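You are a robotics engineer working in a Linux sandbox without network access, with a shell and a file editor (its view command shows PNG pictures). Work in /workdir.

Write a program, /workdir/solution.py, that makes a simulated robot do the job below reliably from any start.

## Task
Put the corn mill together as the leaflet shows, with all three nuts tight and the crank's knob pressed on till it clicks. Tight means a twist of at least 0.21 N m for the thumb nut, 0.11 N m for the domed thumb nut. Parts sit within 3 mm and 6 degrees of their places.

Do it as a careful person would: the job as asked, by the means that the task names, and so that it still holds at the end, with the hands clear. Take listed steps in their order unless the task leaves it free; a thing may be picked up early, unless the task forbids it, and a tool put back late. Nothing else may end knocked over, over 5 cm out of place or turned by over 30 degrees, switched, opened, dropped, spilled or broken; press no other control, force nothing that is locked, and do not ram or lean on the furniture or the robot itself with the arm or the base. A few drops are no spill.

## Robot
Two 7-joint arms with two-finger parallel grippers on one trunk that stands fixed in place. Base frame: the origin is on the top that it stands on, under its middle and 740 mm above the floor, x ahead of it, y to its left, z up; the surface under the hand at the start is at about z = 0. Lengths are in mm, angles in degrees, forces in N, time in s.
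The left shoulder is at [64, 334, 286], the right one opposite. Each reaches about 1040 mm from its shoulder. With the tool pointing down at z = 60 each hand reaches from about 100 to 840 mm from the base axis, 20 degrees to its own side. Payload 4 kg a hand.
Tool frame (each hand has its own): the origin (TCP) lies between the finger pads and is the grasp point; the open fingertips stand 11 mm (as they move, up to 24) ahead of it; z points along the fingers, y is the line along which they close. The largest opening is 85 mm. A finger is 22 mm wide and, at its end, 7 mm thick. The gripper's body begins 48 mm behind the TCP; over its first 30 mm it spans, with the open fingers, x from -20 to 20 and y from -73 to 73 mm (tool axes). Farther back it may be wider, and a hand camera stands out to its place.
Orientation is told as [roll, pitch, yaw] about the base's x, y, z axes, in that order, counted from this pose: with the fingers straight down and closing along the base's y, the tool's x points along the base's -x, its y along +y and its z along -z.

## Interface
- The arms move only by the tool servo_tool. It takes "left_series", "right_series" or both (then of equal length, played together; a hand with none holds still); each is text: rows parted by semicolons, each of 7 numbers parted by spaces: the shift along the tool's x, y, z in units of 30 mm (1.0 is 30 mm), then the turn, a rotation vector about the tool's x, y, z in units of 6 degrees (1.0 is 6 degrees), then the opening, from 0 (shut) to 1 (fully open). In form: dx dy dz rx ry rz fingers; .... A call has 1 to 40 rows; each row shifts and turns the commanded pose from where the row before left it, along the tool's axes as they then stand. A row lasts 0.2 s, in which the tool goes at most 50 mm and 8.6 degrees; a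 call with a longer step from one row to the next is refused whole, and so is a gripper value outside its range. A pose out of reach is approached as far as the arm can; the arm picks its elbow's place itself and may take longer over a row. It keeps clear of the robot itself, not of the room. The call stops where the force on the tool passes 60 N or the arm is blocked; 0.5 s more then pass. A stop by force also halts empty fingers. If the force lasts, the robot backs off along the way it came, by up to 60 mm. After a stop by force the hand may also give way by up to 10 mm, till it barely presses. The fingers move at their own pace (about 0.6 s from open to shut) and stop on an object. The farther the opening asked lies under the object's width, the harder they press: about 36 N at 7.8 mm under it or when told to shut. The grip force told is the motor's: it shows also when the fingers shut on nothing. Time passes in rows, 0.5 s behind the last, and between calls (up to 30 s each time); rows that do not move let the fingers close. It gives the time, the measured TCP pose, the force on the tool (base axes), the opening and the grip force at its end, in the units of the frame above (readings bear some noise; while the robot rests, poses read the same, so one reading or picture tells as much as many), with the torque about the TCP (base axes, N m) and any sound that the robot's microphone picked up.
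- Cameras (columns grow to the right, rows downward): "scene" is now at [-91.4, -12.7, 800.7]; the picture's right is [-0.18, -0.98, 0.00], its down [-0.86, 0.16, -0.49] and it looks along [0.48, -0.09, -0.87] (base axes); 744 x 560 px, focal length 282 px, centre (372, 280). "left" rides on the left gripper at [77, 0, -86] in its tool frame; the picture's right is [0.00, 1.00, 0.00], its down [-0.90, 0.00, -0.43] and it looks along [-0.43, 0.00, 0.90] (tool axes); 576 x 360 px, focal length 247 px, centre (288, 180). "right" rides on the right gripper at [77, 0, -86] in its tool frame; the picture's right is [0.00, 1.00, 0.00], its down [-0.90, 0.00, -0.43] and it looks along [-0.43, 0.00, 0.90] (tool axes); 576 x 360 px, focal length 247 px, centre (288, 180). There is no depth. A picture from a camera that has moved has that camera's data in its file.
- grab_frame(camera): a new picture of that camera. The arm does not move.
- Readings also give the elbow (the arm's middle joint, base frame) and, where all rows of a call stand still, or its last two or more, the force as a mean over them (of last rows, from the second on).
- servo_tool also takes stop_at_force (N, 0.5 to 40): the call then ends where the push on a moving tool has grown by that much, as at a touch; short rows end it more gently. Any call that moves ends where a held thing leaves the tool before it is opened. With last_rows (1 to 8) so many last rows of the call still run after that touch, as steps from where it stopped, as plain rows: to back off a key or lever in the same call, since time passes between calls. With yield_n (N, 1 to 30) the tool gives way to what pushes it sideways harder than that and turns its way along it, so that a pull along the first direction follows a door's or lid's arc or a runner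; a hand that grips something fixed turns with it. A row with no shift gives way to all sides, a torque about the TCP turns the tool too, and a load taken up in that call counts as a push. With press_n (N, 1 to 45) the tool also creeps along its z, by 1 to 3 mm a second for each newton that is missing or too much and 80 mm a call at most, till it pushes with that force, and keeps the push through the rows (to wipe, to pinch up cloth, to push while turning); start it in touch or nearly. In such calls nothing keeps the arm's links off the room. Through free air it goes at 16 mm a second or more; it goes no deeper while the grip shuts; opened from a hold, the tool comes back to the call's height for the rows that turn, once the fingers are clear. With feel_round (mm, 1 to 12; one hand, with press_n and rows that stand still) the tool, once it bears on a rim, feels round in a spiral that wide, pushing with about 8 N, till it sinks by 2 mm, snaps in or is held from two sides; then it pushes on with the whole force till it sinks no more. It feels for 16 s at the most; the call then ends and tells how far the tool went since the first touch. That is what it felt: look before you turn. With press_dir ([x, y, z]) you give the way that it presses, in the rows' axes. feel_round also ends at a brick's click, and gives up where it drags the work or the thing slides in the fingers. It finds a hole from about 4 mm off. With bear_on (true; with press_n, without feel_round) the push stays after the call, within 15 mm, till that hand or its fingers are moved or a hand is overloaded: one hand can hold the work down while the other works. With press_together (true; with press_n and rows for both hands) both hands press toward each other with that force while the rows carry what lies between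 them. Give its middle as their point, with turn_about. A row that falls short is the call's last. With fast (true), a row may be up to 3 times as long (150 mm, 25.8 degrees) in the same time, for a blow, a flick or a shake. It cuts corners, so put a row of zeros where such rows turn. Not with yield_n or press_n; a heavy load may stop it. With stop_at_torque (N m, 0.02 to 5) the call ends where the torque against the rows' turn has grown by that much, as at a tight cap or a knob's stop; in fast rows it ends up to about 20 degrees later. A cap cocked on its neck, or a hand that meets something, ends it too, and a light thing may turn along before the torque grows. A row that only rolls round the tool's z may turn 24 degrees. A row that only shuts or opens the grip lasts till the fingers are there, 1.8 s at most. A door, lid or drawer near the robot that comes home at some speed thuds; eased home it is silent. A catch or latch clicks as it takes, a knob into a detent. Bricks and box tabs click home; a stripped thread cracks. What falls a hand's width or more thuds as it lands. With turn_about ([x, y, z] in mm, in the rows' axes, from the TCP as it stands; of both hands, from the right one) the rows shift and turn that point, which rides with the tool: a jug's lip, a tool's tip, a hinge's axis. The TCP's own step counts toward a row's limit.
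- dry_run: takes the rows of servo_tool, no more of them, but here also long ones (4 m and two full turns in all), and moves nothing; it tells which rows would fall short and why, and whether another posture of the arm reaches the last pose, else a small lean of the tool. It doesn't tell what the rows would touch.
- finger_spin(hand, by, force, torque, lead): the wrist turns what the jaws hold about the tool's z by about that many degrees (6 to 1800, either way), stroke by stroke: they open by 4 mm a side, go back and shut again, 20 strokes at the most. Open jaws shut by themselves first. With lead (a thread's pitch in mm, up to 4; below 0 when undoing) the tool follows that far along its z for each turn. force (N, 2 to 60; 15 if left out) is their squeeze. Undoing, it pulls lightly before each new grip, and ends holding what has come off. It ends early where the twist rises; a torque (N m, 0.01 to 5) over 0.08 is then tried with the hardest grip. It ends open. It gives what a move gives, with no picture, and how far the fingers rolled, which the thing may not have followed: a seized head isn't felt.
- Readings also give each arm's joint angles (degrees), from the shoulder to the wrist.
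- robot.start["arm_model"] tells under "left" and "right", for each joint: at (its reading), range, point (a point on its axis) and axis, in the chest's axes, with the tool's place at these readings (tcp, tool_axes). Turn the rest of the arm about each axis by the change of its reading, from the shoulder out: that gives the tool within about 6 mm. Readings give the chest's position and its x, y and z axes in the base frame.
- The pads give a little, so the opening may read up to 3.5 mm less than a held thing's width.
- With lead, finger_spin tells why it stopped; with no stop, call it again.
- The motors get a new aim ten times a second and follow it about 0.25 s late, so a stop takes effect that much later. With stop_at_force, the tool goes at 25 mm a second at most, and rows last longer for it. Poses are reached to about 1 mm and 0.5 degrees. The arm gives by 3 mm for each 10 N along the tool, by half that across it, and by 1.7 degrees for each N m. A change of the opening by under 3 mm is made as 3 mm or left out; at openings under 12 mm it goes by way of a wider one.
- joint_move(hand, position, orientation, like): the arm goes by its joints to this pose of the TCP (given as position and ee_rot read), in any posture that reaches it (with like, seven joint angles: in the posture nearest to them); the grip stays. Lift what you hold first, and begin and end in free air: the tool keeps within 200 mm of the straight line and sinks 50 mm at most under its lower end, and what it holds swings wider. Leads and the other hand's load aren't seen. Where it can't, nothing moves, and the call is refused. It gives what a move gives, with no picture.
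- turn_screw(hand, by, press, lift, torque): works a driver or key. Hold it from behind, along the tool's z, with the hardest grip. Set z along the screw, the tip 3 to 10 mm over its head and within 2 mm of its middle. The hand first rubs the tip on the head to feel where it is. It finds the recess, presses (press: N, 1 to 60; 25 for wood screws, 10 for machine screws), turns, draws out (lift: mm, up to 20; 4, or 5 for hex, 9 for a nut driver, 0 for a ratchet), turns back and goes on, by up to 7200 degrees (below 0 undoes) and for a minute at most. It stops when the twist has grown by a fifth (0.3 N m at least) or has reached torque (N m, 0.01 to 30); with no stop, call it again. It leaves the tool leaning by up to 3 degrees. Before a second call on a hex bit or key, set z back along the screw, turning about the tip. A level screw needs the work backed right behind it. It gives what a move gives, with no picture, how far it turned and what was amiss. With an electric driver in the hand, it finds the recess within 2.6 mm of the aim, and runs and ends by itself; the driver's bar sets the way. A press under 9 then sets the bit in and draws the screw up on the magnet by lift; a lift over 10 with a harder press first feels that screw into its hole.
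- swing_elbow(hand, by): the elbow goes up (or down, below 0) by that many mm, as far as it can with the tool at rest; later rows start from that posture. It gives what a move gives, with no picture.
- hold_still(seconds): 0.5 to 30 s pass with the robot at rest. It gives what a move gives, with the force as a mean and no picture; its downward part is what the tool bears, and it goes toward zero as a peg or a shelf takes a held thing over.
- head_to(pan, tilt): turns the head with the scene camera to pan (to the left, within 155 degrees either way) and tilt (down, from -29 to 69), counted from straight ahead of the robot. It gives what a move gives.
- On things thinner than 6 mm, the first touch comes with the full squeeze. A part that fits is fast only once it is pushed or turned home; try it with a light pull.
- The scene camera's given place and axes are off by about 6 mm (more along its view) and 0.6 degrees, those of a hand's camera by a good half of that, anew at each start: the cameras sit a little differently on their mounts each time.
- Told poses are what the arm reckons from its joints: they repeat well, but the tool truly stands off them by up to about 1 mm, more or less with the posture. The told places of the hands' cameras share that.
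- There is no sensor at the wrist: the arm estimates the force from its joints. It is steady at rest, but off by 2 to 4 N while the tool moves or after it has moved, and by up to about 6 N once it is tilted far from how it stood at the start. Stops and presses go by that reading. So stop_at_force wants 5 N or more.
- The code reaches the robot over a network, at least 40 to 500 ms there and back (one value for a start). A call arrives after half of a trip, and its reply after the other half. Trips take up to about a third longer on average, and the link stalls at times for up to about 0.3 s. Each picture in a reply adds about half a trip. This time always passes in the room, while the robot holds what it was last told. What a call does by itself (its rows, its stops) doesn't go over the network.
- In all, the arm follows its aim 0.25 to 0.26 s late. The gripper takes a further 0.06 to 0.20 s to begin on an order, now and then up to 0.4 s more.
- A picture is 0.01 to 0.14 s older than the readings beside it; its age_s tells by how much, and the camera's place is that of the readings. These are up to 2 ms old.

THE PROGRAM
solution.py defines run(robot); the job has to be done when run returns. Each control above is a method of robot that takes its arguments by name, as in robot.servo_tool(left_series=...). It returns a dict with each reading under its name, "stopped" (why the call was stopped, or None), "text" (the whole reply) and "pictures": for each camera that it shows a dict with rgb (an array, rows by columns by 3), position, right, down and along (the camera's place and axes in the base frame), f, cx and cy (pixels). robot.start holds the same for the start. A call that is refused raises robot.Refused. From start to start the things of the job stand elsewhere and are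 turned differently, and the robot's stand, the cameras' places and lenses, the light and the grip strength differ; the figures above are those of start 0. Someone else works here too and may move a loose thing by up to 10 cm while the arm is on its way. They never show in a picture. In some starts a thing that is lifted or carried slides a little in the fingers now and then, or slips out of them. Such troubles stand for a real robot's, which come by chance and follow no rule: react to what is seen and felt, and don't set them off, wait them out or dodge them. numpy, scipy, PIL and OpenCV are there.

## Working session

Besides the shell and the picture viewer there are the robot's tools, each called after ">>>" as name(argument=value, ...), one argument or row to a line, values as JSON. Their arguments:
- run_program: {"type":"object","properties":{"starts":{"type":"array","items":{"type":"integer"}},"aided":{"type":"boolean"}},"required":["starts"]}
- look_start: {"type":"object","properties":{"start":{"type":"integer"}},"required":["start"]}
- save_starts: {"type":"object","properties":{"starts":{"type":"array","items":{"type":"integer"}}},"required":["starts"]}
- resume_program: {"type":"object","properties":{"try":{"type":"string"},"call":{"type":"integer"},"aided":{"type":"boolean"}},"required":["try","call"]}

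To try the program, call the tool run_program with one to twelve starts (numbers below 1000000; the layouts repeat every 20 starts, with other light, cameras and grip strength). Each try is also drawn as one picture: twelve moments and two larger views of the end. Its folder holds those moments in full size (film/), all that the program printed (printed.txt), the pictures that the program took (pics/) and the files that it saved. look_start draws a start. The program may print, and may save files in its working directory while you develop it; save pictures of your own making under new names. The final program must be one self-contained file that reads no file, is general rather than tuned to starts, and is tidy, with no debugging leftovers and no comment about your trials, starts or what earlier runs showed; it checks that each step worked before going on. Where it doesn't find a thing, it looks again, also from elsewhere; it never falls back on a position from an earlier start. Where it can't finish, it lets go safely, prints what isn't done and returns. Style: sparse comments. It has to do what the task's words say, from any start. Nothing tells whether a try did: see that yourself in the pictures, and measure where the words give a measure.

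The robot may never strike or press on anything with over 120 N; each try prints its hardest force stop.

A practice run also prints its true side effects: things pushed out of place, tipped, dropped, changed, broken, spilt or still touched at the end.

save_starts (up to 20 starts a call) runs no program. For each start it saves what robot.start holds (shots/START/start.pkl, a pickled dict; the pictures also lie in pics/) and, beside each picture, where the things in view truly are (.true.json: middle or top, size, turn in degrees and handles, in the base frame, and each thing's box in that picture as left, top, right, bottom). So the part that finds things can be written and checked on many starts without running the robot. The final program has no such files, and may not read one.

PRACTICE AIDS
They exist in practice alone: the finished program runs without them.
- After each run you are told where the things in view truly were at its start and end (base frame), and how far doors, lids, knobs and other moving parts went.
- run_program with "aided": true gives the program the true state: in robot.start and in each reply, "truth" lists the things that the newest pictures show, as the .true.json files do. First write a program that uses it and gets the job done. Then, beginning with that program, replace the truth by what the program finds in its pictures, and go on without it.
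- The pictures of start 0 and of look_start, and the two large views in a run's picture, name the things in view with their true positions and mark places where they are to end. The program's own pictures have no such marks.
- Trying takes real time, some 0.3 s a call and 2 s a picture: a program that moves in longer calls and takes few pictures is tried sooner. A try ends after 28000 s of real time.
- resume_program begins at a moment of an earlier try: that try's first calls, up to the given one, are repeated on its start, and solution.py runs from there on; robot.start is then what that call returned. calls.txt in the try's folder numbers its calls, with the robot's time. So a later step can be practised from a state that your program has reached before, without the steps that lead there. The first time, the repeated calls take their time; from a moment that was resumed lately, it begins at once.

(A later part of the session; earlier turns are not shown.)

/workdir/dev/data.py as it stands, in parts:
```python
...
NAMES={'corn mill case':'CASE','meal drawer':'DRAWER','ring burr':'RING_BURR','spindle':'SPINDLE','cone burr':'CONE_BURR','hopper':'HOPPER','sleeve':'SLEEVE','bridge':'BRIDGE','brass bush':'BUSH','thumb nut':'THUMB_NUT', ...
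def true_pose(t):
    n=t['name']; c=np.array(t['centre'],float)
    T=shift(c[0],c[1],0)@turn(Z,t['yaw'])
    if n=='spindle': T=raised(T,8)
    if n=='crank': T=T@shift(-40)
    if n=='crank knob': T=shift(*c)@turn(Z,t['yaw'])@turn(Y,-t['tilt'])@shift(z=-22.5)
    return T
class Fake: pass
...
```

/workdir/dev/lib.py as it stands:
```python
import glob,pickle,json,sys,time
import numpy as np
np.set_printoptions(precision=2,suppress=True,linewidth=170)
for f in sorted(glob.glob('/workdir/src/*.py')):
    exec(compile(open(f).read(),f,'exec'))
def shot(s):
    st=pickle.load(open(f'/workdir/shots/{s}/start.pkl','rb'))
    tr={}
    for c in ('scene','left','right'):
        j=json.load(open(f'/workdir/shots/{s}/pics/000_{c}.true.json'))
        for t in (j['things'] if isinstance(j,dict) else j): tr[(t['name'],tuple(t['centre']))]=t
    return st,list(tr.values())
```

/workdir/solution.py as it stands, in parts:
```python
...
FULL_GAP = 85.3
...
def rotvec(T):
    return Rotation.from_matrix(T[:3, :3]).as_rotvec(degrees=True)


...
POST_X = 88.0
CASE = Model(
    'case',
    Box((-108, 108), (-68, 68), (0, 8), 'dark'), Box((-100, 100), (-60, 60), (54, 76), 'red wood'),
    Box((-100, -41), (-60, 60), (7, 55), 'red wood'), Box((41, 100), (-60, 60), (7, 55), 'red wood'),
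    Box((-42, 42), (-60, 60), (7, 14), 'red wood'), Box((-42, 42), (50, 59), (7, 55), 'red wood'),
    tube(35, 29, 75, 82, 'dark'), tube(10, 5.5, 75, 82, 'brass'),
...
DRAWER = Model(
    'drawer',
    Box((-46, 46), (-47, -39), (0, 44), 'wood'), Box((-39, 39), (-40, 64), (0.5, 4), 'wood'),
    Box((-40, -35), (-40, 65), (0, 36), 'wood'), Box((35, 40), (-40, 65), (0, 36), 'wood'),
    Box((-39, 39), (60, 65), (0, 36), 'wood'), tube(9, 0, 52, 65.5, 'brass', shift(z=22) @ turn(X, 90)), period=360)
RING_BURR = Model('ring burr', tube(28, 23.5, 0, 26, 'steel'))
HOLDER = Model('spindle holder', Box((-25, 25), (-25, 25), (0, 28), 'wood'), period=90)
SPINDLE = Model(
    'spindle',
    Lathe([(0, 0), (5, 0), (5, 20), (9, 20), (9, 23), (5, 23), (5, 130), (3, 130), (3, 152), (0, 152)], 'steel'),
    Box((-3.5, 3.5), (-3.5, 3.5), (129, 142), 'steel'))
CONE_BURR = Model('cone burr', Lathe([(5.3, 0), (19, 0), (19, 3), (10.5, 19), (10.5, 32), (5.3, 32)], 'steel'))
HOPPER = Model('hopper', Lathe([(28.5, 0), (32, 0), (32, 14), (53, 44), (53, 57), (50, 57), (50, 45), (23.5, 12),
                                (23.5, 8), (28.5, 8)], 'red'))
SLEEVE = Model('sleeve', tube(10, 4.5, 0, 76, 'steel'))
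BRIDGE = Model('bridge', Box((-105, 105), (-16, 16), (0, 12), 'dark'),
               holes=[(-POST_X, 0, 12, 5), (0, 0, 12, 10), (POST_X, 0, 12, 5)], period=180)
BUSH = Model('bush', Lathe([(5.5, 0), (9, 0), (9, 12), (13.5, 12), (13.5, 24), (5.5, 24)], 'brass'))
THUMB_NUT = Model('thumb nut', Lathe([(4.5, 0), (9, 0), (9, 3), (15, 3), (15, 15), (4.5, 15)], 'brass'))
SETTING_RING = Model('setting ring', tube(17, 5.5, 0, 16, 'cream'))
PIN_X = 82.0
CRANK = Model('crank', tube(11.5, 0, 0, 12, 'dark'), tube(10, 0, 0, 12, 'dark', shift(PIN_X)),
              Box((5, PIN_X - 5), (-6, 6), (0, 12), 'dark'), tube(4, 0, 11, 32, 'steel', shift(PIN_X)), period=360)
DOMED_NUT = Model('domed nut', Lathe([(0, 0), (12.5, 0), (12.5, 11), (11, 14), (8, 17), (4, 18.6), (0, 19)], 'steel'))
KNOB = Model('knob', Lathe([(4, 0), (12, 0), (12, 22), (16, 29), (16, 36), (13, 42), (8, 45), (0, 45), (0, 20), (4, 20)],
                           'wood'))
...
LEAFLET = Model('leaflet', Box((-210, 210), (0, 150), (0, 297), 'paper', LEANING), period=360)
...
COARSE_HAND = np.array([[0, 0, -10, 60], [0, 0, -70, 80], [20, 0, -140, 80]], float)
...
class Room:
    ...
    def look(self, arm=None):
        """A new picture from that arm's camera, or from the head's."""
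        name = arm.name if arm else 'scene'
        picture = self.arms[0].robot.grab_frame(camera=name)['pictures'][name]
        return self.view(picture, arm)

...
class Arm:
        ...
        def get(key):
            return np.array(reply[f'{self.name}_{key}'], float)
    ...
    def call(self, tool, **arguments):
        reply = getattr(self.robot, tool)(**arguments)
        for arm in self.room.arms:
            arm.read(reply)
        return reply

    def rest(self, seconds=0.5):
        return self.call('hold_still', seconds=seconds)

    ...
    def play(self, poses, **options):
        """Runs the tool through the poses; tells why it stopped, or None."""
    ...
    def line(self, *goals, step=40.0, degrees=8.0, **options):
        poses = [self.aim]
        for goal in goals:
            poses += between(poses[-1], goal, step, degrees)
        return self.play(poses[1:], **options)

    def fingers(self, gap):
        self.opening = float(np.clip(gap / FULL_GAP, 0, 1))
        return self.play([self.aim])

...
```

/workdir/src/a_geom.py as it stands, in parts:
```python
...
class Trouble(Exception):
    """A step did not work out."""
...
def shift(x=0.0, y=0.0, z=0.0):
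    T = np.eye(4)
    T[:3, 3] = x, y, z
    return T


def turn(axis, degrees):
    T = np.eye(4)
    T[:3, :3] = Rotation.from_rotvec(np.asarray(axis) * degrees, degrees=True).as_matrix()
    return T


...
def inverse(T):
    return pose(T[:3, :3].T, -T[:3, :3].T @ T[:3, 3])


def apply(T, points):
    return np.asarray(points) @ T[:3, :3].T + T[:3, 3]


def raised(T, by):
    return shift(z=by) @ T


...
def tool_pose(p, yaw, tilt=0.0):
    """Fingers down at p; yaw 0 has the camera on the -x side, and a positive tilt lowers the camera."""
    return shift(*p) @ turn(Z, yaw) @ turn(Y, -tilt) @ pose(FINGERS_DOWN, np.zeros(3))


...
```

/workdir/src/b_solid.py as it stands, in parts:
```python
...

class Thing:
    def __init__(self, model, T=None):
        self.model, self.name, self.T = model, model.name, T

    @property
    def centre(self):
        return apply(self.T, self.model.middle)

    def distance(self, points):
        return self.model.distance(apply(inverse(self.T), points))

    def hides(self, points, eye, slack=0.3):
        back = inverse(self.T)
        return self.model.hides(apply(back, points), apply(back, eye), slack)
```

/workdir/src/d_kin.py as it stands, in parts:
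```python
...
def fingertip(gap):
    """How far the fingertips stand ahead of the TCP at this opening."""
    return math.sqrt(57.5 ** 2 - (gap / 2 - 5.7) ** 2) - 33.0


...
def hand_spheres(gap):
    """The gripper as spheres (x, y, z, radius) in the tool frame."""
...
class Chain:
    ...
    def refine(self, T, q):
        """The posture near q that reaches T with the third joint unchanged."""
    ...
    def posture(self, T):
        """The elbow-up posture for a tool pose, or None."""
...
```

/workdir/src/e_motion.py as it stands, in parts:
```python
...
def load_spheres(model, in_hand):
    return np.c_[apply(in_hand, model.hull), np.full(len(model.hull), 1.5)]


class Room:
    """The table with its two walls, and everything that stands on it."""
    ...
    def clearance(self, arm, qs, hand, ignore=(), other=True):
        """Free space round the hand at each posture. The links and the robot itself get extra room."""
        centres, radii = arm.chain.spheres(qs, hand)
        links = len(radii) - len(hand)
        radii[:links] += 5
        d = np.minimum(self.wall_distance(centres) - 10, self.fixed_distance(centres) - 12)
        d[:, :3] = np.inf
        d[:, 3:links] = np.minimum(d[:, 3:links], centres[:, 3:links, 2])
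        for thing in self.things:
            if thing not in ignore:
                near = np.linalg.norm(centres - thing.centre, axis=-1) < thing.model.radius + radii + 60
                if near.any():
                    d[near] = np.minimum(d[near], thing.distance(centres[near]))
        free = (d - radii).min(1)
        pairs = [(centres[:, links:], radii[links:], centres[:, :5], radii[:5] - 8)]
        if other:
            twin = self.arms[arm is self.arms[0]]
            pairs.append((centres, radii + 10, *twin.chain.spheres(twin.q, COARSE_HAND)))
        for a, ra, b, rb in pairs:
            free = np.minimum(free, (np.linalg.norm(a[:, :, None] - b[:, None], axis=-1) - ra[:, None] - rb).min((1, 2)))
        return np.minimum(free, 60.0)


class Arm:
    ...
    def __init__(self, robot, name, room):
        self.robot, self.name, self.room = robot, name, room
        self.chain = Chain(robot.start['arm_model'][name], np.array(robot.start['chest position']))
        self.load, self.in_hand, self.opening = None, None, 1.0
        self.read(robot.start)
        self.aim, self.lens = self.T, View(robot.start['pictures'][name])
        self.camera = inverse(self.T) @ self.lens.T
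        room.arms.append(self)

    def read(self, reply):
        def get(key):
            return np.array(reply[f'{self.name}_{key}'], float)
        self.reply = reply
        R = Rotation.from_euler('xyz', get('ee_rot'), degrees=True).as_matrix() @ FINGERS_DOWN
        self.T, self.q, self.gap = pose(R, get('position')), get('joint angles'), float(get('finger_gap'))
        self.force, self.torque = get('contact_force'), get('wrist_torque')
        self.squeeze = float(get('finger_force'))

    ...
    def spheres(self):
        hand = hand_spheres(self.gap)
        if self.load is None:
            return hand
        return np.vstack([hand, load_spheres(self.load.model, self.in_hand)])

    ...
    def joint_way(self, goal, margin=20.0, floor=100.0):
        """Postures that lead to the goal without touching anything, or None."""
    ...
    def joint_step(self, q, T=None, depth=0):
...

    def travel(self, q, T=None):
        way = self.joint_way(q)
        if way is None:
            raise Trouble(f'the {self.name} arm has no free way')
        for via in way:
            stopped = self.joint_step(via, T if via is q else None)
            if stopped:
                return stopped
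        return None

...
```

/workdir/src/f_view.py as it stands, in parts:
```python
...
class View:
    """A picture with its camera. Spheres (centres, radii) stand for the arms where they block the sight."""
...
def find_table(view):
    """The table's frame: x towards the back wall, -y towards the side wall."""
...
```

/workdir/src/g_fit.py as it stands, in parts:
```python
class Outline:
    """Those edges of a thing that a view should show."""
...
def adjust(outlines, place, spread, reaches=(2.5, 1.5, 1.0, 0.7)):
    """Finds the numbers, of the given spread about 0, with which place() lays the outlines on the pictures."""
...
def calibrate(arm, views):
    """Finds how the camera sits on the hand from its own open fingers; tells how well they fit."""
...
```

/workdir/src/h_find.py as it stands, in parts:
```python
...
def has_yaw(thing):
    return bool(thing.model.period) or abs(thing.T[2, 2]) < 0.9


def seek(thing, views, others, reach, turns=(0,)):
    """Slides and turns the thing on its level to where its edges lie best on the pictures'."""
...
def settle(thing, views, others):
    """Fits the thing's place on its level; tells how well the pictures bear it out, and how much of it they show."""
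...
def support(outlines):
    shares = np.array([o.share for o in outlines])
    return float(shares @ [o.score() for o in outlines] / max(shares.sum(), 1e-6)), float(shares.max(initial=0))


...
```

```bash
cd /workdir && python - <<'E'
import re
p='src/b_solid.py'; s=open(p).read()
s=s[:s.index('class Thing:')]+'''class Thing:
    """A thing in the room. It may ride on a base: another thing, or the arm that holds it."""

    def __init__(self, model, T, base=None):
        self.model, self.name, self.own, self.base = model, model.name, T, base

    @property
    def T(self):
        return self.base.T @ self.own if self.base else self.own

    @T.setter
    def T(self, T):
        self.own = inverse(self.base.T) @ T if self.base else T

    @property
    def centre(self):
        return apply(self.T, self.model.middle)

    def ride_on(self, base):
        T, self.base = self.T, base
        self.T = T

    def distance(self, points):
        return self.model.distance(apply(inverse(self.T), points))

    def hides(self, points, eye, slack=0.3):
        back = inverse(self.T)
        return self.model.hides(apply(back, points), apply(back, eye), slack)
'''
open(p,'w').write(s)
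p='src/e_motion.py'; s=open(p).read()
s=s.replace("self.load, self.in_hand, self.opening = None, None, 1.0","self.load, self.opening = None, 1.0")
s=s.replace("load_spheres(self.load.model, self.in_hand)])","load_spheres(self.load.model, self.load.own)])")
s=s.replace("if thing not in ignore:","if thing not in ignore and thing is not arm.load:")
s=s.replace('''            twin = self.arms[arm is self.arms[0]]
            pairs.append((centres, radii + 10, *twin.chain.spheres(twin.q, COARSE_HAND)))''','''            pairs.append((centres, radii + 10, *arm.twin.chain.spheres(arm.twin.q, COARSE_HAND)))''')
s=s.replace('''    def read(self, reply):''','''    @property
    def twin(self):
        return self.room.arms[self is self.room.arms[0]]

    def read(self, reply):''')
s=s[:s.index('    def travel(self')]+'''    def follow(self, way, T=None):
        for via in way:
            stopped = self.joint_step(via, T if via is way[-1] else None)
            if stopped:
                raise Trouble(f'the {self.name} arm was stopped: {stopped}')

    def gap_to_twin(self, qs, twin_q):
        a, ra = self.chain.spheres(qs, COARSE_HAND)
        b, rb = self.twin.chain.spheres(twin_q, COARSE_HAND)
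        return (np.linalg.norm(a[:, :, None] - b[:, None], axis=-1) - ra[:, None] - rb).min()

    def park(self, away_from=None):
        """Draws the arm in, turned so that it leaves room for these postures of the other arm."""
        goals = [np.r_[swing, self.PARK[1:6], np.clip(self.q[6], -120, 120)] for swing in range(-120, 121, 30)]

        def cost(goal):
            free = 100 if away_from is None else self.twin.gap_to_twin(away_from, goal)
            return max(100 - free, 0) + abs(goal[0]) / 10
        for goal in sorted(goals, key=cost):
            if np.abs(goal - self.q)[:6].max() < 12:
                return
            way = self.joint_way(goal) if self.room.clearance(self, goal, self.spheres())[0] > 25 else None
            if way:
                return self.follow(way)

    def travel(self, T, then=()):
        """Takes the tool to T through free air. The other arm leaves room, also for the tool poses that follow."""
        qs = [self.chain.posture(P) for P in (T, *then)]
        if qs[0] is None:
            raise Trouble(f'the {self.name} arm does not reach there')
        needed = np.vstack([np.linspace(self.q, qs[0], 8)[1:], *[q for q in qs if q is not None]])
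        if self.gap_to_twin(needed, self.twin.q) < 60:
            self.twin.park(needed)
        way = self.joint_way(qs[0])
        if way is None:
            raise Trouble(f'the {self.name} arm has no free way')
        self.follow(way, T)
'''
open(p,'w').write(s)
E
cat > src/i_plan.py <<'E'


# ---------------------------------------------------------------- choosing grips

class Grip:
    """A way to hold a part: the tool's axis runs through `at`, and the fingertips stay above the level `low`."""

    def __init__(self, at, width, low, yaw=0.0, tilt=0.0, cost=0.0):
        bite = (at[2] - low - 11 * abs(math.sin(math.radians(tilt)))) / math.cos(math.radians(tilt))
        self.T = tool_pose(at, yaw, tilt) @ shift(z=bite - fingertip(width))
        self.width, self.wide, self.cost, self.tilt = width, width + 16, cost + abs(tilt) / 3, tilt


def grips(at, width, low, yaws=(0,), tilts=(0, -15, 15, -30, 30, -45, 45), cost=0.0):
    return [Grip(at, width, low, yaw, tilt, cost) for yaw in yaws for tilt in tilts]


BOTH_WAYS = 0, 180
GRIPS = {
    DRAWER: grips((-20, -42.5, 38), 7.6, 30, BOTH_WAYS, (0,)) + grips((20, -42.5, 38), 7.6, 30, BOTH_WAYS, (0,)),
    RING_BURR: grips((0, 0, 19), 55.6, 9.5),
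    SPINDLE: grips((0, 0, 112), 10, 94),
    CONE_BURR: grips((0, 0, 27), 21, 19),
    HOPPER: grips((0, 51.3, 51), 3.5, 43.5) + grips((0, -51.3, 51), 3.5, 43.5),
    SLEEVE: grips((0, 0, 63), 20, 48),
    BRIDGE: grips((0, 0, 7), 32, 2, tilts=(0, -15, 15)),
    BUSH: grips((0, 0, 19), 27, 13.5),
    THUMB_NUT: grips((0, 0, 9.5), 29.5, 3),
    SETTING_RING: grips((0, 0, 9), 34, 2),
    CRANK: grips((36, 0, 7), 13.6, 2, BOTH_WAYS, (0, -15, 15)),
    DOMED_NUT: grips((0, 0, 7), 25, 2),
    KNOB: grips((0, 0, 33), 32, 19, tilts=(0, -30, 30, -40, 40, -50, 50)),
}
HOVER = 95.0


class Plan:
    """An arm, a grip, and the tool's pose in the part's frame where it is taken and where it is put."""

    def __init__(self, cost, arm, grip, take, put):
        self.cost, self.arm, self.grip, self.take, self.put = cost, arm, grip, take, put


def spins(model):
    return [turn(Z, angle) for angle in range(0, 360, model.period or 15)]


def strain(arm, tool, heights, hand, ignore):
    """How awkward it is to come straight down to this tool pose: inf if it cannot be done."""
    if (apply(tool, hand[:, :3])[:, 2] - hand[:, 3]).min() < 0.3:
        return np.inf
    qs = [arm.chain.posture(raised(tool, h)) for h in (0, heights[-1])]
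    if qs[0] is None or qs[1] is None or np.abs(qs[0] - qs[1]).max() > 60:
        return np.inf
    qs = [arm.chain.refine(raised(tool, h), qs[0] + (qs[1] - qs[0]) * h / heights[-1]) for h in heights]
    if any(q is None for q in qs):
        return np.inf
    qs = np.array(qs)
    free, slack = arm.room.clearance(arm, qs, hand, ignore, other=False).min(), arm.chain.slack(qs)
    if free < 1.5 or slack < 3:
        return np.inf
    return 60 / free + 60 / slack + max(np.abs(qs[:, 6]).max() - 70, 0) / 10 + max(45 - qs[:, 3].min(), 0) / 3


def levels(top):
    return np.unique(np.r_[0, 8, np.arange(20, top, 22), top])


def best_hold(arm, thing, T, grip, top):
    """The least awkward way to have the thing at T in this grip: its strain, and the tool in the thing's frame."""
    hand = np.vstack([hand_spheres(grip.wide), hand_spheres(grip.width)[:24]])
    holds = [spin @ grip.T for spin in spins(thing.model)]
    return min(((strain(arm, T @ hold, levels(top), hand, [thing]), hold) for hold in holds), key=lambda pair: pair[0])


def plan_move(arms, thing, goal, top):
    """The best plan to take the thing and lower it onto the goal from that height, or None."""
    best = None
    for grip in sorted(GRIPS[thing.model], key=lambda grip: grip.cost):
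        if best and best.cost < grip.cost + 4:
            break
        for arm in arms:
            taking, take = best_hold(arm, thing, thing.T, grip, HOVER)
            putting, put = best_hold(arm, thing, goal, grip, top) if taking < np.inf else (np.inf, None)
            cost = grip.cost + taking + putting
            if cost < (best.cost if best else np.inf):
                best = Plan(cost, arm, grip, take, put)
    return best
E
cat > dev/t_plan.py <<'E'
exec(open('dev/data.py').read())
import json
def truth_room(s):
    st,tr=shot(s)
    r=Fake(); r.start=st; room=Room(find_table(View(st['pictures']['scene']))); arms=[Arm(r,n,room) for n in ('left','right')]
    things=[]
    for t in tr:
        if t['name'] not in NAMES or any(o.t['name']==t['name'] and np.linalg.norm(np.array(o.t['centre'])-t['centre'])<10 for o in things): continue
        th=Thing(globals()[NAMES[t['name']]],true_pose(t)); th.t=t; things.append(th)
        if t['name']=='spindle':
            h=Thing(HOLDER,raised(th.T,-8)); h.t=dict(t,name='holder'); things.append(h)
    if not any(t.model is LEAFLET for t in things): things.append(Thing(LEAFLET,room.table@shift(295)@turn(Z,-90)))
    room.things=things
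    return room,arms
SEATS=[(DRAWER,shift(0,-21.3-112,11),60),(RING_BURR,shift(z=74),120),(SPINDLE,shift(z=60),60),(CONE_BURR,shift(z=83),160),(HOPPER,shift(z=93),150),(SLEEVE,shift(88,0,74),130),(SLEEVE,shift(-88,0,74),130),(BRIDGE,shift(z=150),90),(BUSH,shift(z=150),90),(THUMB_NUT,shift(88,0,162),80),(THUMB_NUT,shift(-88,0,162),80),(SETTING_RING,shift(z=174),70),(CRANK,shift(z=190),60),(DOMED_NUT,shift(z=201),60),(KNOB,shift(80,0,201),60)]
if __name__=='__main__':
  for s in map(int,sys.argv[1:]):
    room,arms=truth_room(s); case=[t for t in room.things if t.model is CASE][0]; out=[]; t0=time.time()
    for m,seat,top in SEATS:
        c=[t for t in room.things if t.model is m and not t.base]
        if not c: out.append(m.name[:5]+':--'); continue
        th=c[0]; p=plan_move(arms,th,case.T@seat,top)
        out.append(m.name[:5]+(':%s%d/%d'%(p.arm.name[0],p.grip.tilt,p.cost) if p else ':NONE'))
        th.base=case; th.own=seat if m is not DRAWER else shift(0,-21.3,11)
    print(s,'%.0fs'%(time.time()-t0),' '.join(out),flush=True)
E
export OMP_NUM_THREADS=1 OPENBLAS_NUM_THREADS=1; (python dev/t_plan.py 0 1 2 3 4 5 6 7 8 9 > /tmp/o1 2>&1 & python dev/t_plan.py 10 11 12 13 14 15 16 17 18 19 > /tmp/o2 2>&1; wait); cat /tmp/o1 /tmp/o2
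```

```text
0 25s drawe:NONE ring :l15/25 spind:r-15/11 cone :r30/30 hoppe:r30/19 sleev:l0/14 sleev:l0/16 bridg:r0/11 bush:l-15/30 thumb:l15/25 thumb:l-30/24 setti:-- crank:l-15/13 domed:-- knob:NONE
1 29s drawe:l0/19 ring :l15/28 spind:r0/8 cone :l30/28 hoppe:l30/21 sleev:l0/15 sleev:r0/17 bridg:r0/12 bush:l-15/27 thumb:l0/21 thumb:r15/22 setti:r0/16 crank:r0/9 domed:-- knob:r-40/36
2 27s drawe:r0/8 ring :r45/37 spind:l15/11 cone :l30/28 hoppe:r-30/19 sleev:l0/14 sleev:l0/15 bridg:l0/11 bush:r15/29 thumb:l15/25 thumb:l15/23 setti:l0/15 crank:l0/13 domed:l45/32 knob:r-40/41
3 30s drawe:r0/8 ring :l30/31 spind:l0/5 cone :l30/29 hoppe:l30/20 sleev:l0/14 sleev:l0/16 bridg:r0/14 bush:r15/29 thumb:r15/25 thumb:r0/22 setti:l-15/16 crank:l0/14 domed:r15/21 knob:NONE
4 32s drawe:r0/52 ring :l15/26 spind:r-15/11 cone :l30/28 hoppe:r30/20 sleev:l0/14 sleev:l0/16 bridg:r0/12 bush:l-15/30 thumb:l0/20 thumb:l0/22 setti:l-15/17 crank:l0/11 domed:l15/21 knob:l50/25
5 26s drawe:r0/4 ring :l15/25 spind:r-15/11 cone :l30/27 hoppe:l30/20 sleev:l0/17 sleev:l15/20 bridg:r0/13 bush:r15/32 thumb:r15/22 thumb:l0/21 setti:r15/18 crank:r0/14 domed:-- knob:NONE
6 27s drawe:NONE ring :r-15/26 spind:l0/10 cone :-- hoppe:r-30/19 sleev:l0/15 sleev:l0/14 bridg:r0/12 bush:l15/31 thumb:l0/20 thumb:r0/21 setti:l0/13 crank:l0/16 domed:l15/21 knob:NONE
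7 25s drawe:NONE ring :-- spind:r0/6 cone :l30/30 hoppe:r30/20 sleev:r0/14 sleev:r15/26 bridg:r0/13 bush:l-15/28 thumb:l-15/21 thumb:l-15/22 setti:r0/15 crank:r15/22 domed:r15/21 knob:r30/28
8 30s drawe:r0/22 ring :l15/25 spind:l15/11 cone :l30/27 hoppe:l30/20 sleev:l0/15 sleev:l0/15 bridg:NONE bush:r15/29 thumb:r0/21 thumb:l15/22 setti:l0/13 crank:l0/8 domed:r15/26 knob:l-40/24
9 32s drawe:r0/4 ring :l15/26 spind:r-15/14 cone :l30/27 hoppe:r-30/19 sleev:l0/15 sleev:l0/14 bridg:r0/10 bush:l15/28 thumb:l0/24 thumb:l0/21 setti:r0/16 crank:l0/13 domed:l-15/21 knob:--
10 28s drawe:r0/5 ring :l15/31 spind:l15/12 cone :l30/29 hoppe:r30/19 sleev:l0/14 sleev:l0/17 bridg:r0/14 bush:r15/28 thumb:r15/22 thumb:r15/21 setti:l15/18 crank:l-15/23 domed:r15/21 knob:--
11 32s drawe:r0/14 ring :l15/25 spind:r0/11 cone :l30/30 hoppe:l30/20 sleev:l0/14 sleev:r0/14 bridg:r0/11 bush:l-15/29 thumb:l0/20 thumb:l-15/27 setti:l15/19 crank:r0/14 domed:l-15/21 knob:l-40/23
12 27s drawe:l0/22 ring :r15/26 spind:r0/8 cone :r30/30 hoppe:r30/19 sleev:r0/18 sleev:r0/14 bridg:r0/13 bush:r15/28 thumb:r15/22 thumb:l0/22 setti:l-15/18 crank:r15/17 domed:l-15/21 knob:NONE
13 28s drawe:l0/5 ring :l15/26 spind:r0/5 cone :l30/29 hoppe:l30/20 sleev:r0/15 sleev:r0/14 bridg:r0/11 bush:r15/28 thumb:l-15/22 thumb:r0/19 setti:r15/20 crank:l-15/14 domed:r15/22 knob:NONE
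14 30s drawe:l0/8 ring :l15/27 spind:r-15/10 cone :r30/28 hoppe:r30/20 sleev:l0/16 sleev:l0/17 bridg:NONE bush:l-15/28 thumb:r15/21 thumb:r15/24 setti:r0/14 crank:r15/20 domed:r15/21 knob:r-40/29
15 29s drawe:NONE ring :r15/27 spind:r-15/13 cone :r30/28 hoppe:l30/20 sleev:l0/18 sleev:l0/14 bridg:r0/13 bush:r15/29 thumb:r15/22 thumb:l0/20 setti:r15/18 crank:l0/10 domed:l15/21 knob:l30/26
16 28s drawe:r0/8 ring :r-15/31 spind:l0/8 cone :l30/31 hoppe:r-30/21 sleev:r-15/19 sleev:l0/14 bridg:r0/16 bush:r45/37 thumb:l0/20 thumb:r0/21 setti:l0/13 crank:l15/24 domed:l-15/21 knob:l-40/33
17 22s drawe:l0/5 ring :r-15/28 spind:r0/6 cone :r30/29 hoppe:r30/19 sleev:r0/18 sleev:r0/13 bridg:r0/12 bush:-- thumb:r15/21 thumb:-- setti:r15/15 crank:l-15/20 domed:l-15/22 knob:--
18 31s drawe:l0/13 ring :r15/25 spind:r-15/10 cone :r30/27 hoppe:r30/20 sleev:l0/19 sleev:l0/14 bridg:r0/11 bush:l15/32 thumb:l-15/24 thumb:r0/20 setti:l-15/16 crank:r-15/48 domed:l-15/21 knob:NONE
19 29s drawe:NONE ring :l30/37 spind:l0/8 cone :l30/29 hoppe:r30/20 sleev:l0/16 sleev:l0/14 bridg:r0/12 bush:l15/30 thumb:l-15/22 thumb:l0/20 setti:l0/14 crank:l0/12 domed:l15/23 knob:l50/35
```

```bash
cd /workdir && python - <<'E'
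p='src/i_plan.py'; s=open(p).read()
s=s.replace("return 60 / free + 60 / slack","return max(15 - free, 0) + 60 / slack")
open(p,'w').write(s)
E
cat > src/k_job.py <<'E'


# ---------------------------------------------------------------- the job

def fit_in_hand(arm, view):
    """Fits how the load sits between the fingers; tells how well the picture bears it out."""
    load, start = arm.load, arm.load.own

    def place(values):
        load.own = shift(values[0], values[1], values[2]) @ shift(z=15) @ turn(Y, values[3]) @ shift(z=-15) @ start
    outlines = [Outline(view, load)]
    adjust(outlines, place, [1.5, 0.2, 0.5, 1.0], (3, 2, 1.3, 1, 0.7))
    return support(outlines)[0]


class Job:
    def __init__(self, robot):
        self.room = Room(find_table(View(robot.start['pictures']['scene'])))
        self.arms = [Arm(robot, name, self.room) for name in ('left', 'right')]

    def loose(self, model):
        return [thing for thing in self.room.things if thing.model is model and not thing.base]

    @property
    def case(self):
        return self.loose(CASE)[0]

    def confirm(self, thing, view):
        others = [o for o in self.room.things if o is not thing and o.base is not thing]
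        before = thing.T
        seek(thing, [view], self.room.things, 6, (-2, 0, 2) if has_yaw(thing) else (0,))
        score, share = settle(thing, [view], self.room.things)
        note('confirm', thing.name, score, share, (thing.T - before)[:3, 3], rotvec(inverse(before) @ thing.T))
        return score > 0.35

    def take(self, thing, plan):
        arm, grip = plan.arm, plan.grip
        note('take', thing.name, arm.name, grip.tilt, plan.cost)
        arm.travel(raised(thing.T @ plan.take, HOVER), [thing.T @ plan.take])
        arm.fingers(grip.wide)
        if not self.confirm(thing, self.room.look(arm)):
            raise Trouble(f'the {thing.name} is not where it was')
        tool = thing.T @ plan.take
        stopped = arm.line(raised(tool, 25), step=25) or arm.line(tool, step=5, stop_at_force=15)
        if stopped:
            raise Trouble(stopped)
        arm.fingers(0)
        note('gripped', arm.gap, arm.squeeze, arm.force, (inverse(tool) @ arm.T)[:3, 3])
        thing.ride_on(arm)
        arm.load = thing
        thing.own = shift(y=inverse(plan.take)[1, 3] - thing.own[1, 3]) @ thing.own
        stopped = arm.line(raised(tool, 40), step=10) or arm.line(raised(tool, HOVER + 30), step=25)
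        note('lifted', stopped, arm.gap, arm.force)

    def aim_at(self, arm, seat, plan):
        """Looks at the load and the case; gives the tool's pose that has the load on its seat."""
        view = self.room.look(arm)
        before = arm.load.own
        score = fit_in_hand(arm, view)
        note('in hand', score, (arm.load.own - before)[:3, 3], rotvec(arm.load.own @ inverse(before)))
        self.confirm(self.case, view)
        return self.case.T @ seat @ plan.put @ inverse(plan.take) @ inverse(arm.load.own)

    def let_go(self, arm, seat, plan, up):
        thing = arm.load
        note('let go at', (inverse(self.case.T @ seat) @ thing.T)[:3, 3], arm.force)
        arm.load, thing.base, thing.own = None, self.case, seat
        arm.fingers(plan.grip.wide - 4)
        arm.line(raised(arm.aim, 20), step=8)
        arm.line(raised(arm.aim, up - 20), step=25)

    def sink(self, arm, tool, push=8):
        for _ in range(3):
            stopped = arm.line(raised(tool, -2), step=3, stop_at_force=7)
            left = arm.T[2, 3] - tool[2, 3]
            note('sink', stopped, arm.T[:3, 3] - tool[:3, 3], arm.force, arm.reply['text'][:300] if stopped else '')
            if left < 2:
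                break
            stopped = arm.play([arm.aim] * 5, press_n=push, feel_round=5, press_dir=(-arm.T[2, :3]).tolist())
            note('feel', stopped, arm.T[:3, 3] - tool[:3, 3], arm.force, arm.reply['text'][:400])
            tool = shift(*(arm.T[:2, 3] - tool[:2, 3])) @ tool
            if arm.T[2, 3] - tool[2, 3] < 2:
                break
        stopped = arm.play([arm.aim] * 6, press_n=push, press_dir=(-arm.T[2, :3]).tolist())
        note('press', stopped, arm.T[:3, 3] - tool[:3, 3], arm.force, arm.reply['text'][:400])
        return arm.T[2, 3] - tool[2, 3]

    def bring(self, model, seat, entry):
        thing, top = self.loose(model)[0], entry + 40
        plan = plan_move(self.arms, thing, self.case.T @ seat, top)
        if plan is None:
            raise Trouble(f'no grip for the {thing.name}')
        self.take(thing, plan)
        arm = plan.arm
        tool = self.case.T @ seat @ plan.put
        arm.travel(raised(tool, top), [tool])
        tool = self.aim_at(arm, seat, plan)
        arm.line(raised(tool, entry + 4), step=15)
        return plan, self.aim_at(arm, seat, plan)

    def put_on(self, model, seat, entry):
        plan, tool = self.bring(model, seat, entry)
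        plan.arm.line(raised(tool, entry + 3))
        left = self.sink(plan.arm, tool)
        if left > 4:
            raise Trouble(f'the {model.name} stuck {left:.1f} high')
        self.let_go(plan.arm, seat, plan, max(entry + 40, 80))
        self.room.look(plan.arm)

    def slide_in_drawer(self):
        seat = shift(0, -21.3, 11)
        out = shift(0, -112, 1.5) @ seat
        plan, tool = self.bring(DRAWER, out, 20)
        arm, inward = plan.arm, self.case.T[:3, 1]
        arm.line(tool, step=10)
        tool = self.aim_at(arm, out, plan)
        arm.line(tool)
        stopped = arm.line(shift(*inward * 84) @ tool, step=5, stop_at_force=6)
        note('slid', stopped, (inverse(self.case.T @ seat) @ arm.load.T)[:3, 3], arm.force)
        arm.line(raised(arm.aim, -1.5))
        drawer = arm.load
        self.let_go(arm, shift(y=-28) @ seat, plan, 80)
        view = self.room.look(arm)
        self.confirm(self.case, view)
        self.confirm(drawer, view)
        pushes = [Grip((0, -76, 23), 0, 15, yaw).T for yaw in (90, -90)]
        push = min(pushes, key=lambda T: strain(arm, self.case.T @ shift(y=-38) @ seat @ T, levels(80), hand_spheres(0), []))
        start = self.case.T @ shift(y=-38) @ seat @ push
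        arm.fingers(0)
        arm.travel(raised(start, 80))
        arm.line(start, step=20)
        stopped = arm.line(shift(*inward * 25) @ start, step=5)
        note('pushed', stopped, (inverse(start) @ arm.T)[:3, 3], arm.force)
        stopped = arm.line(shift(*inward * 42) @ start, step=1.5, stop_at_force=5)
        note('pushed', stopped, (inverse(start) @ arm.T)[:3, 3], arm.force)
        arm.line(shift(*inward * 25) @ start, step=10)
        arm.line(raised(arm.aim, 90), step=25)
        drawer.own = seat
        arm.fingers(60)
        view = self.room.look(arm)
        self.confirm(self.case, view)
        self.confirm(drawer, view)

    def screw_on(self, model, seat, entry, torque):
        plan, tool = self.bring(model, seat, entry)
        arm = plan.arm
        arm.line(raised(tool, entry + 3))
        stopped = arm.line(tool, step=2, stop_at_force=5)
        note('set on', stopped, arm.T[:3, 3] - tool[:3, 3], arm.force, arm.reply['text'][:300])
        for _ in range(5):
            reply = arm.call('finger_spin', hand=arm.name, by=1800, lead=1.5, torque=torque)
            arm.aim = arm.T
            note('spin', reply['stopped'], arm.T[:3, 3] - tool[:3, 3], arm.force, reply['text'][:500])
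            self.room.look(arm)
            if reply['stopped']:
                break
        arm.opening = arm.gap / FULL_GAP
        self.let_go(arm, seat, plan, 80)
        self.room.look(arm)

    def steps(self):
        return [self.slide_in_drawer,
                lambda: self.put_on(RING_BURR, shift(z=74), 8),
                lambda: self.put_on(SPINDLE, shift(z=60), 21),
                lambda: self.put_on(CONE_BURR, shift(z=83), 130),
                lambda: self.put_on(HOPPER, shift(z=93), 120),
                lambda: self.put_on(SLEEVE, shift(POST_X, 0, 74), 103),
                lambda: self.put_on(SLEEVE, shift(-POST_X, 0, 74), 103),
                lambda: self.put_on(BRIDGE, shift(z=150), 63),
                lambda: self.put_on(BUSH, shift(z=150), 63),
                lambda: self.screw_on(THUMB_NUT, shift(POST_X, 0, 162), 15, 0.3),
                lambda: self.screw_on(THUMB_NUT, shift(-POST_X, 0, 162), 15, 0.3),
                lambda: self.put_on(SETTING_RING, shift(z=174), 39),
                lambda: self.put_on(CRANK, shift(z=190), 23),
                lambda: self.screw_on(DOMED_NUT, shift(z=201), 12, 0.16),
                lambda: self.put_on(KNOB, shift(PIN_X, 0, 201), 22)]
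E
cat > dev/harness.py <<'E'

import pickle, base64, traceback, time, io
np.set_printoptions(precision=2, suppress=True, linewidth=170)
LOG = []
def note(*a):
    print('[%d %.0fs]' % (len(LOG) + BASE, LOG[-1]['reply'].get('time', 0) if LOG else 0), *[round(float(x), 2) if isinstance(x, (float, np.floating)) else x for x in a])
class Tap:
    def __init__(self, robot, start):
        self._r, self.start, self.Refused = robot, start, robot.Refused
    def __getattr__(self, name):
        def f(**k):
            try: r = getattr(self._r, name)(**k)
            except self.Refused as e:
                LOG.append(dict(tool=name, args=k, reply={}, refused=str(e))); raise
            LOG.append(dict(tool=name, args=k, reply=r))
            return r
        return f
def state_of(job, step):
    th = job.room.things
    def base(t): return None if t.base is None else th.index(t.base) if t.base in th else t.base.name
    return dict(step=step, call=len(LOG) + BASE, table=job.room.table, things=[(t.name, t.own, base(t)) for t in th],
                arms=[(a.camera, a.aim, a.opening) for a in job.arms])
def restore(job, st, now):
    models = {m.name: m for m in globals().values() if isinstance(m, Model)}
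    job.room.table = st['table']
    job.room.things = [Thing(models[n], T) for n, T, b in st['things']]
    for t, (n, T, b) in zip(job.room.things, st['things']):
        if b is not None: t.base = job.room.things[b]
    for a, (c, aim, o) in zip(job.arms, st['arms']):
        if 'left_position' in now: a.read(now)
        a.camera, a.aim, a.opening = c, aim, o
E
cat > dev/run_aided.py <<'E'

NAMES={'corn mill case':'CASE','meal drawer':'DRAWER','ring burr':'RING_BURR','spindle':'SPINDLE','cone burr':'CONE_BURR','hopper':'HOPPER','sleeve':'SLEEVE','bridge':'BRIDGE','brass bush':'BUSH','thumb nut':'THUMB_NUT','setting ring':'SETTING_RING','crank':'CRANK','domed thumb nut':'DOMED_NUT','crank knob':'KNOB','leaflet':'LEAFLET'}
def true_pose(t):
    n=t['name']; c=np.array(t['centre'],float)
    T=shift(c[0],c[1],0)@turn(Z,t['yaw'])
    if n=='spindle': T=raised(T,8)
    if n=='crank': T=T@shift(-40)
    if n=='crank knob': T=shift(*c)@turn(Z,t['yaw'])@turn(Y,-t['tilt'])@shift(z=-22.5)
    return T
def truth_survey(job, robot):
    room = job.room
    def add(truth):
        for t in truth:
            if t['name'] not in NAMES or any(o.model is globals()[NAMES[t['name']]] and np.linalg.norm(o.T[:2, 3] - true_pose(t)[:2, 3]) < 10 for o in room.things): continue
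            room.things.append(Thing(globals()[NAMES[t['name']]], true_pose(t)))
            if t['name'] == 'spindle': room.things.append(Thing(HOLDER, raised(true_pose(t), -8)))
    add(robot.start['truth'])
    if not job.loose(LEAFLET): room.things.append(Thing(LEAFLET, room.table @ shift(295) @ turn(Z, -90)))
    for a in job.arms:
        if a.T[2, 3] < 330: a.line(raised(a.T, 330 - a.T[2, 3]))
    for a in job.arms:
        views = [room.look(a)]; add(LOG[-1]['reply']['truth'])
        a.park()
        views.append(room.look(a)); add(LOG[-1]['reply']['truth'])
        note('calibrated', calibrate(a, views))
    room.look(); add(LOG[-1]['reply']['truth'])
    note(len(room.things), 'things')
def run(robot):
    first = STATE['start'] if STATE else robot.start
    tap, states = Tap(robot, first), []
    try:
        job = Job(tap)
        if STATE: restore(job, STATE, robot.start)
        else: truth_survey(job, tap)
        for i, step in enumerate(job.steps()):
            if (STATE['step'] if STATE else 0) <= i < LAST:
                job.arms[0].rest()
                states.append(state_of(job, i)); note('=== step', i)
                step()
        job.arms[0].rest()
        states.append(state_of(job, LAST)); note('=== end')
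    except Exception:
        print(traceback.format_exc()[-1500:])
    finally:
        pickle.dump(dict(log=LOG, start=first, now=robot.start, states=states, state=STATE), open('log.pkl', 'wb'))
E
cat > dev/build.py <<'E'
"""build.py runner last [run step]"""
import sys,glob,pickle,base64,zlib,numpy as np
s=''.join(open(f).read() for f in sorted(glob.glob('/workdir/src/*.py')))+open('/workdir/dev/harness.py').read()
s+='LAST = %s\n'%sys.argv[2]
if len(sys.argv)>3:
    d=pickle.load(open(glob.glob(f'/workdir/runs/{sys.argv[3]}*/log.pkl')[0],'rb'))
    st=dict([x for x in d['states'] if x['step']==int(sys.argv[4])][-1]); st['start']={k:v for k,v in d['start'].items() if k not in('truth','text')}
    st['start']['pictures']={k:dict(p,rgb=p['rgb'] if k=='scene' else p['rgb']*0) for k,p in st['start']['pictures'].items()}
    s+='import zlib\nSTATE = pickle.loads(zlib.decompress(base64.b64decode(%r)))\nBASE = STATE["call"]\n'%base64.b64encode(zlib.compress(pickle.dumps(st)))
    print('resume at call',st['call'],glob.glob(f'/workdir/runs/{sys.argv[3]}*'))
else: s+='STATE, BASE = None, 0\n'
s+=open(f'/workdir/dev/run_{sys.argv[1]}.py').read()
open('/workdir/solution.py','w').write(s); compile(s,'s','exec')
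E
python dev/build.py aided 5
```

```text
(no output)
```

>>> run_program(
  starts=[13],
  aided=true,
)

```text
start 13: the program ran to its end; ended at 244 s after 130 calls; force stops 0; side effects: none; picture: runs/009_start13/film.png
truly, at the start (base frame, mm): corn mill case middle [419.0, -108.0, 88.0], turned -107.0 degrees; meal drawer middle [210.0, 2.0, 22.0], turned 4.0 degrees; ring burr middle [397.0, 368.0, 13.0], turned -90.0 degrees; spindle middle [238.0, 271.0, 84.0], turned -89.0 degrees; cone burr middle [371.0, 120.0, 16.0], turned 46.0 degrees; hopper middle [596.0, 187.0, 29.0], turned 127.0 degrees; bridge middle [454.0, -447.0, 6.0], turned -91.0 degrees; brass bush middle [582.0, -424.0, 12.0], turned 134.0 degrees; setting ring middle [229.0, -500.0, 8.0], turned -37.0 degrees; crank middle [323.0, -360.0, 16.0], turned -70.0 degrees; sleeve middle [386.0, 182.0, 38.0], turned -113.0 degrees; sleeve middle [344.0, 223.0, 38.0], turned -53.0 degrees; thumb nut middle [271.0, -269.0, 8.0], turned -2.0 degrees; thumb nut middle [522.0, -595.0, 8.0], turned 22.0 degrees; domed thumb nut middle [401.0, -369.0, 10.0], turned -121.0 degrees; crank knob middle [231.0, -372.0, 15.0], turned -18.0 degrees
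truly, at the end (base frame, mm): corn mill case middle [419.0, -108.0, 88.0], turned -107.0 degrees; meal drawer middle [297.0, -72.0, 26.0], turned -107.0 degrees; ring burr middle [420.0, -108.0, 87.0], turned 133.0 degrees; spindle middle [419.0, -108.0, 137.0], turned -16.0 degrees; cone burr middle [419.0, -108.0, 100.0], turned -152.0 degrees; hopper middle [420.0, -108.0, 121.0], turned 90.0 degrees; bridge middle [454.0, -447.0, 6.0], turned -91.0 degrees; brass bush middle [582.0, -424.0, 12.0], turned 134.0 degrees; setting ring middle [229.0, -500.0, 8.0], turned -37.0 degrees; crank middle [323.0, -360.0, 16.0], turned -70.0 degrees; sleeve middle [386.0, 182.0, 38.0], turned -113.0 degrees; sleeve middle [344.0, 223.0, 38.0], turned -53.0 degrees; thumb nut middle [271.0, -269.0, 8.0], turned -2.0 degrees; thumb nut middle [522.0, -595.0, 8.0], turned 22.0 degrees; domed thumb nut middle [401.0, -369.0, 10.0], turned -121.0 degrees; crank knob middle [231.0, -372.0, 15.0], turned -18.0 degrees
79  0.  ] [ 0.  0. -0.]
[91 162s] gripped 21.2 28.6 [ 0.3 -1.1 -0.1] [-0.15 -0.19 -0.55]
[93 164s] lifted None 21.2 [ 0.9 -0.8 -2.9]
[96 0s] in hand 0.6 [-0.23 -0.08 -0.44] [0.   0.19 0.  ]
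[96 0s] confirm case 0.72 0.34 [-1.07 -0.78  0.  ] [0.   0.   0.13]
[98 0s] in hand 0.64 [ 0.19 -0.13 -0.15] [ 0.    0.17 -0.  ]
[98 0s] confirm case 0.72 0.44 [ 0.42 -0.12  0.  ] [ 0.    0.   -0.05]
[101 188s] sink None [ 1.08 -0.47  0.7 ] [-0.6 -0.5  6.1] 
[102 190s] press None [ 1.08 -0.47  0.7 ] [-0.7 -0.6  7.1] time: 189.5
left_position: [135.8, 459.4, 431.9]
left_ee_rot: [0.0, 0.1, -175.5]
left_contact_force: [-1.3, -1.5, 0.4]
left_mean force: [-1.33, -1.65, 0.48]
left_wrist_torque: [0.5, -0.42, -0.01]
left_finger_gap: 67.2
left_finger_force: 0.0
left_joint angles: [-61.3, -22.0, -0.5, 100.0, -0.3, 102.0, 56.3]
left_elbow: [-20.8, 194.0, 676.0]
right_position: [412.2, -100.5, 129.2]
right_ee_rot: [0.2, 
[102 190s] let go at [0.09 1.14 0.69] [-0.7 -0.6  7.1]
[107 195s] === step 4
[107 195s] take hopper left 30 18.15
[110 0s] confirm hopper 0.75 1.0 [ 0.42 -0.96  0.  ] [ 0.  0. -0.]
[113 212s] gripped 5.2 27.2 [-1.9 -0.9  1.8] [0.15 0.13 0.03]
[115 215s] lifted None 5.2 [-1.7 -2.5  1.1]
[119 0s] in hand 0.51 [ 1.45 -0.3  -1.46] [-0.   0.1 -0. ]
[119 0s] confirm case 0.83 0.21 [ 0.74 -0.89  0.  ] [ 0.  0. -0.]
[121 0s] in hand 0.54 [ 0.19 -0.2  -0.5 ] [ 0.    0.02 -0.  ]
[121 0s] confirm case 0.83 0.2 [-0.22  0.03  0.  ] [ 0.    0.   -0.02]
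[124 237s] sink stopped in row 2 (left hand): the force on the tool changed by as much as was asked; the commanded pose now lies on the row's line, as far along as the tool got [0.24 0.8  0.51] [-0.4 -1.9  4.2] time: 236.6
left_position: [391.1, -65.1, 162.6]
left_ee_rot: [-0.1, -29.8, -136.7]
left_contact_force: [-0.4, -1.9, 4.2]
left_wrist_torque: [0.32, -0.39, 0.15]
left_finger_gap: 5.2
left_finger_force: 27.8
left_joint angles: [31.6, 40.1, -2.4, 84.3, -30.1, 66.3, -61.9]
left_elbow: [293.0, 192.9, 608
[125 238s] press None [0.04 0.9  0.31] [-1.2 -1.4  6.6] time: 238.3
left_position: [390.9, -65.0, 162.4]
left_ee_rot: [0.0, -29.9, -136.8]
left_contact_force: [-1.2, -1.4, 6.6]
left_mean force: [-0.95, -1.21, 6.52]
left_wrist_torque: [0.28, -0.39, 0.17]
left_finger_gap: 5.2
left_finger_force: 27.1
left_joint angles: [31.5, 40.1, -2.5, 84.4, -30.2, 66.3, -61.7]
left_elbow: [294.1, 193.0, 608.1]
right_position: [209.8, -328.3, 432.3]
right_ee_rot: [0.2, 
[125 238s] let go at [-0.75 -0.06  0.46] [-1.2 -1.4  6.6]
[130 244s] === end
```

```bash
cd /workdir; grep -E '^\[[0-9]+ ' runs/009_start13/printed.txt | cut -c1-200
```

```text
[4 0s] calibrated 0.95
[7 0s] calibrated 0.95
[8 0s] 18 things
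[9 11s] === step 0
[9 11s] take drawer left 0 3.58
[12 0s] confirm drawer 0.76 0.95 [0.13 0.15 0.  ] [ 0.    0.   -0.53]
[15 27s] gripped 8.0 28.5 [-1.5 -0.1  0.9] [ 0.17 -0.45 -0.33]
[17 30s] lifted None 8.0 [-1.  -1.2 -0.2]
[20 0s] in hand 0.72 [ 0.49  0.08 -0.57] [-0.    0.13  0.  ]
[20 0s] confirm case 0.61 0.4 [ 0.3  -1.49  0.  ] [0.   0.   0.21]
[22 0s] in hand 0.72 [ 0.11  0.09 -0.17] [ 0.   -0.01 -0.  ]
[22 0s] confirm case 0.62 0.23 [0.16 0.31 0.  ] [0.   0.   0.03]
[24 0s] in hand 0.72 [ 0.06  0.03 -0.06] [0.   0.01 0.  ]
[24 0s] confirm case 0.57 0.17 [-0.12  0.19  0.  ] [0.   0.   0.14]
[26 48s] slid stopped in row 3 (left hand): the force on the tool changed by as much as was asked; the commanded pose now lies on the row's line, as far along as the tool got [   0.23 -105.41    0.49]
[27 49s] let go at [  0.28 -77.2    0.12] [-2.5  1.1  1.4]
[31 0s] confirm case 0.36 0.59 [0.57 2.94 0.  ] [ 0.    0.   -0.58]
[31 0s] confirm drawer 0.17 0.46 [ 3.88 -6.15 -0.  ] [0.   0.   1.11]
[35 62s] pushed None [25.83  0.11  0.02] [-1.7 -1.6  2. ]
[36 64s] pushed None [42.29 -0.16 -0.28] [-1.8  0.3  0.5]
[40 0s] confirm case 0.27 0.31 [ 0.47 -4.41  0.  ] [ 0.    0.   -1.18]
[40 0s] confirm drawer 0.4 0.09 [ 5.97  9.08 -0.  ] [0.   0.   0.31]
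[41 69s] === step 1
[41 69s] take ring burr left 0 17.35
[44 0s] confirm ring burr 0.65 1.0 [ 0.34 -0.06  0.  ] [ 0.  0. -0.]
[47 80s] gripped 55.6 29.2 [-0.9 -1.   1.6] [ 0.29  0.21 -0.02]
[49 83s] lifted None 55.6 [-0.6 -1.8 -1.5]
[52 0s] in hand 0.71 [ 0.48  0.02 -0.76] [ 0.    0.42 -0.  ]
[52 0s] confirm case 0.72 0.65 [-1.54  1.51  0.  ] [0.   0.   1.45]
[54 0s] in hand 0.78 [ 0.05  0.   -0.06] [-0.    0.21 -0.  ]
[54 0s] confirm case 0.64 0.52 [-0.14  0.72  0.  ] [0.   0.   0.01]
[56 96s] sink None [ 0.46 -0.46  1.12] [-2.5  0.8  5.3] 
[57 97s] press None [ 0.66 -0.86  1.12] [-1.5 -0.1  5.7] time: 97.4
[57 97s] let go at [0.69 0.93 1.12] [-1.5 -0.1  5.7]
[62 102s] === step 2
[62 102s] take spindle right 0 3.4
[66 0s] confirm spindle 0.41 0.9 [4.82 1.24 0.  ] [0. 0. 0.]
[69 118s] gripped 9.6 28.7 [ 0.3 -1.3  1.3] [ 0.02 -0.16 -0.5 ]
[71 121s] lifted None 9.6 [ 1.   0.5 -1.6]
[74 0s] in hand 0.5 [-2.62  0.18 -0.11] [-0.   -0.96 -0.  ]
[74 0s] confirm case 0.76 0.62 [0.23 0.86 0.  ] [ 0.  0. -0.]
[76 0s] in hand 0.58 [-3.22  0.01 -0.09] [-0.   -1.74 -0.  ]
[76 0s] confirm case 0.75 0.59 [0.2  0.24 0.  ] [0.   0.   0.01]
[78 137s] sink stopped in row 9 (right hand): the force on the tool changed by as much as was asked; the commanded pose now lies on the row's line, as far along as the tool got [0.17 0.49 1.14] [ 0.2 
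[79 139s] press None [0.27 0.69 1.04] [-0.7 -1.4  7.2] time: 138.7
[79 139s] let go at [-0.44  0.56  1.04] [-0.7 -1.4  7.2]
[84 144s] === step 3
[84 144s] take cone burr right 30 23.82
[88 0s] confirm cone burr 0.72 1.0 [-0.18  1.79  0.  ] [ 0.  0. -0.]
[91 162s] gripped 21.2 28.6 [ 0.3 -1.1 -0.1] [-0.15 -0.19 -0.55]
[93 164s] lifted None 21.2 [ 0.9 -0.8 -2.9]
[96 0s] in hand 0.6 [-0.23 -0.08 -0.44] [0.   0.19 0.  ]
[96 0s] confirm case 0.72 0.34 [-1.07 -0.78  0.  ] [0.   0.   0.13]
[98 0s] in hand 0.64 [ 0.19 -0.13 -0.15] [ 0.    0.17 -0.  ]
[98 0s] confirm case 0.72 0.44 [ 0.42 -0.12  0.  ] [ 0.    0.   -0.05]
[101 188s] sink None [ 1.08 -0.47  0.7 ] [-0.6 -0.5  6.1] 
[102 190s] press None [ 1.08 -0.47  0.7 ] [-0.7 -0.6  7.1] time: 189.5
[102 190s] let go at [0.09 1.14 0.69] [-0.7 -0.6  7.1]
[107 195s] === step 4
[107 195s] take hopper left 30 18.15
[110 0s] confirm hopper 0.75 1.0 [ 0.42 -0.96  0.  ] [ 0.  0. -0.]
[113 212s] gripped 5.2 27.2 [-1.9 -0.9  1.8] [0.15 0.13 0.03]
[115 215s] lifted None 5.2 [-1.7 -2.5  1.1]
[119 0s] in hand 0.51 [ 1.45 -0.3  -1.46] [-0.   0.1 -0. ]
[119 0s] confirm case 0.83 0.21 [ 0.74 -0.89  0.  ] [ 0.  0. -0.]
[121 0s] in hand 0.54 [ 0.19 -0.2  -0.5 ] [ 0.    0.02 -0.  ]
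[121 0s] confirm case 0.83 0.2 [-0.22  0.03  0.  ] [ 0.    0.   -0.02]
[124 237s] sink stopped in row 2 (left hand): the force on the tool changed by as much as was asked; the commanded pose now lies on the row's line, as far along as the tool got [0.24 0.8  0.51] [-0.4 
[125 238s] press None [0.04 0.9  0.31] [-1.2 -1.4  6.6] time: 238.3
[125 238s] let go at [-0.75 -0.06  0.46] [-1.2 -1.4  6.6]
[130 244s] === end
```

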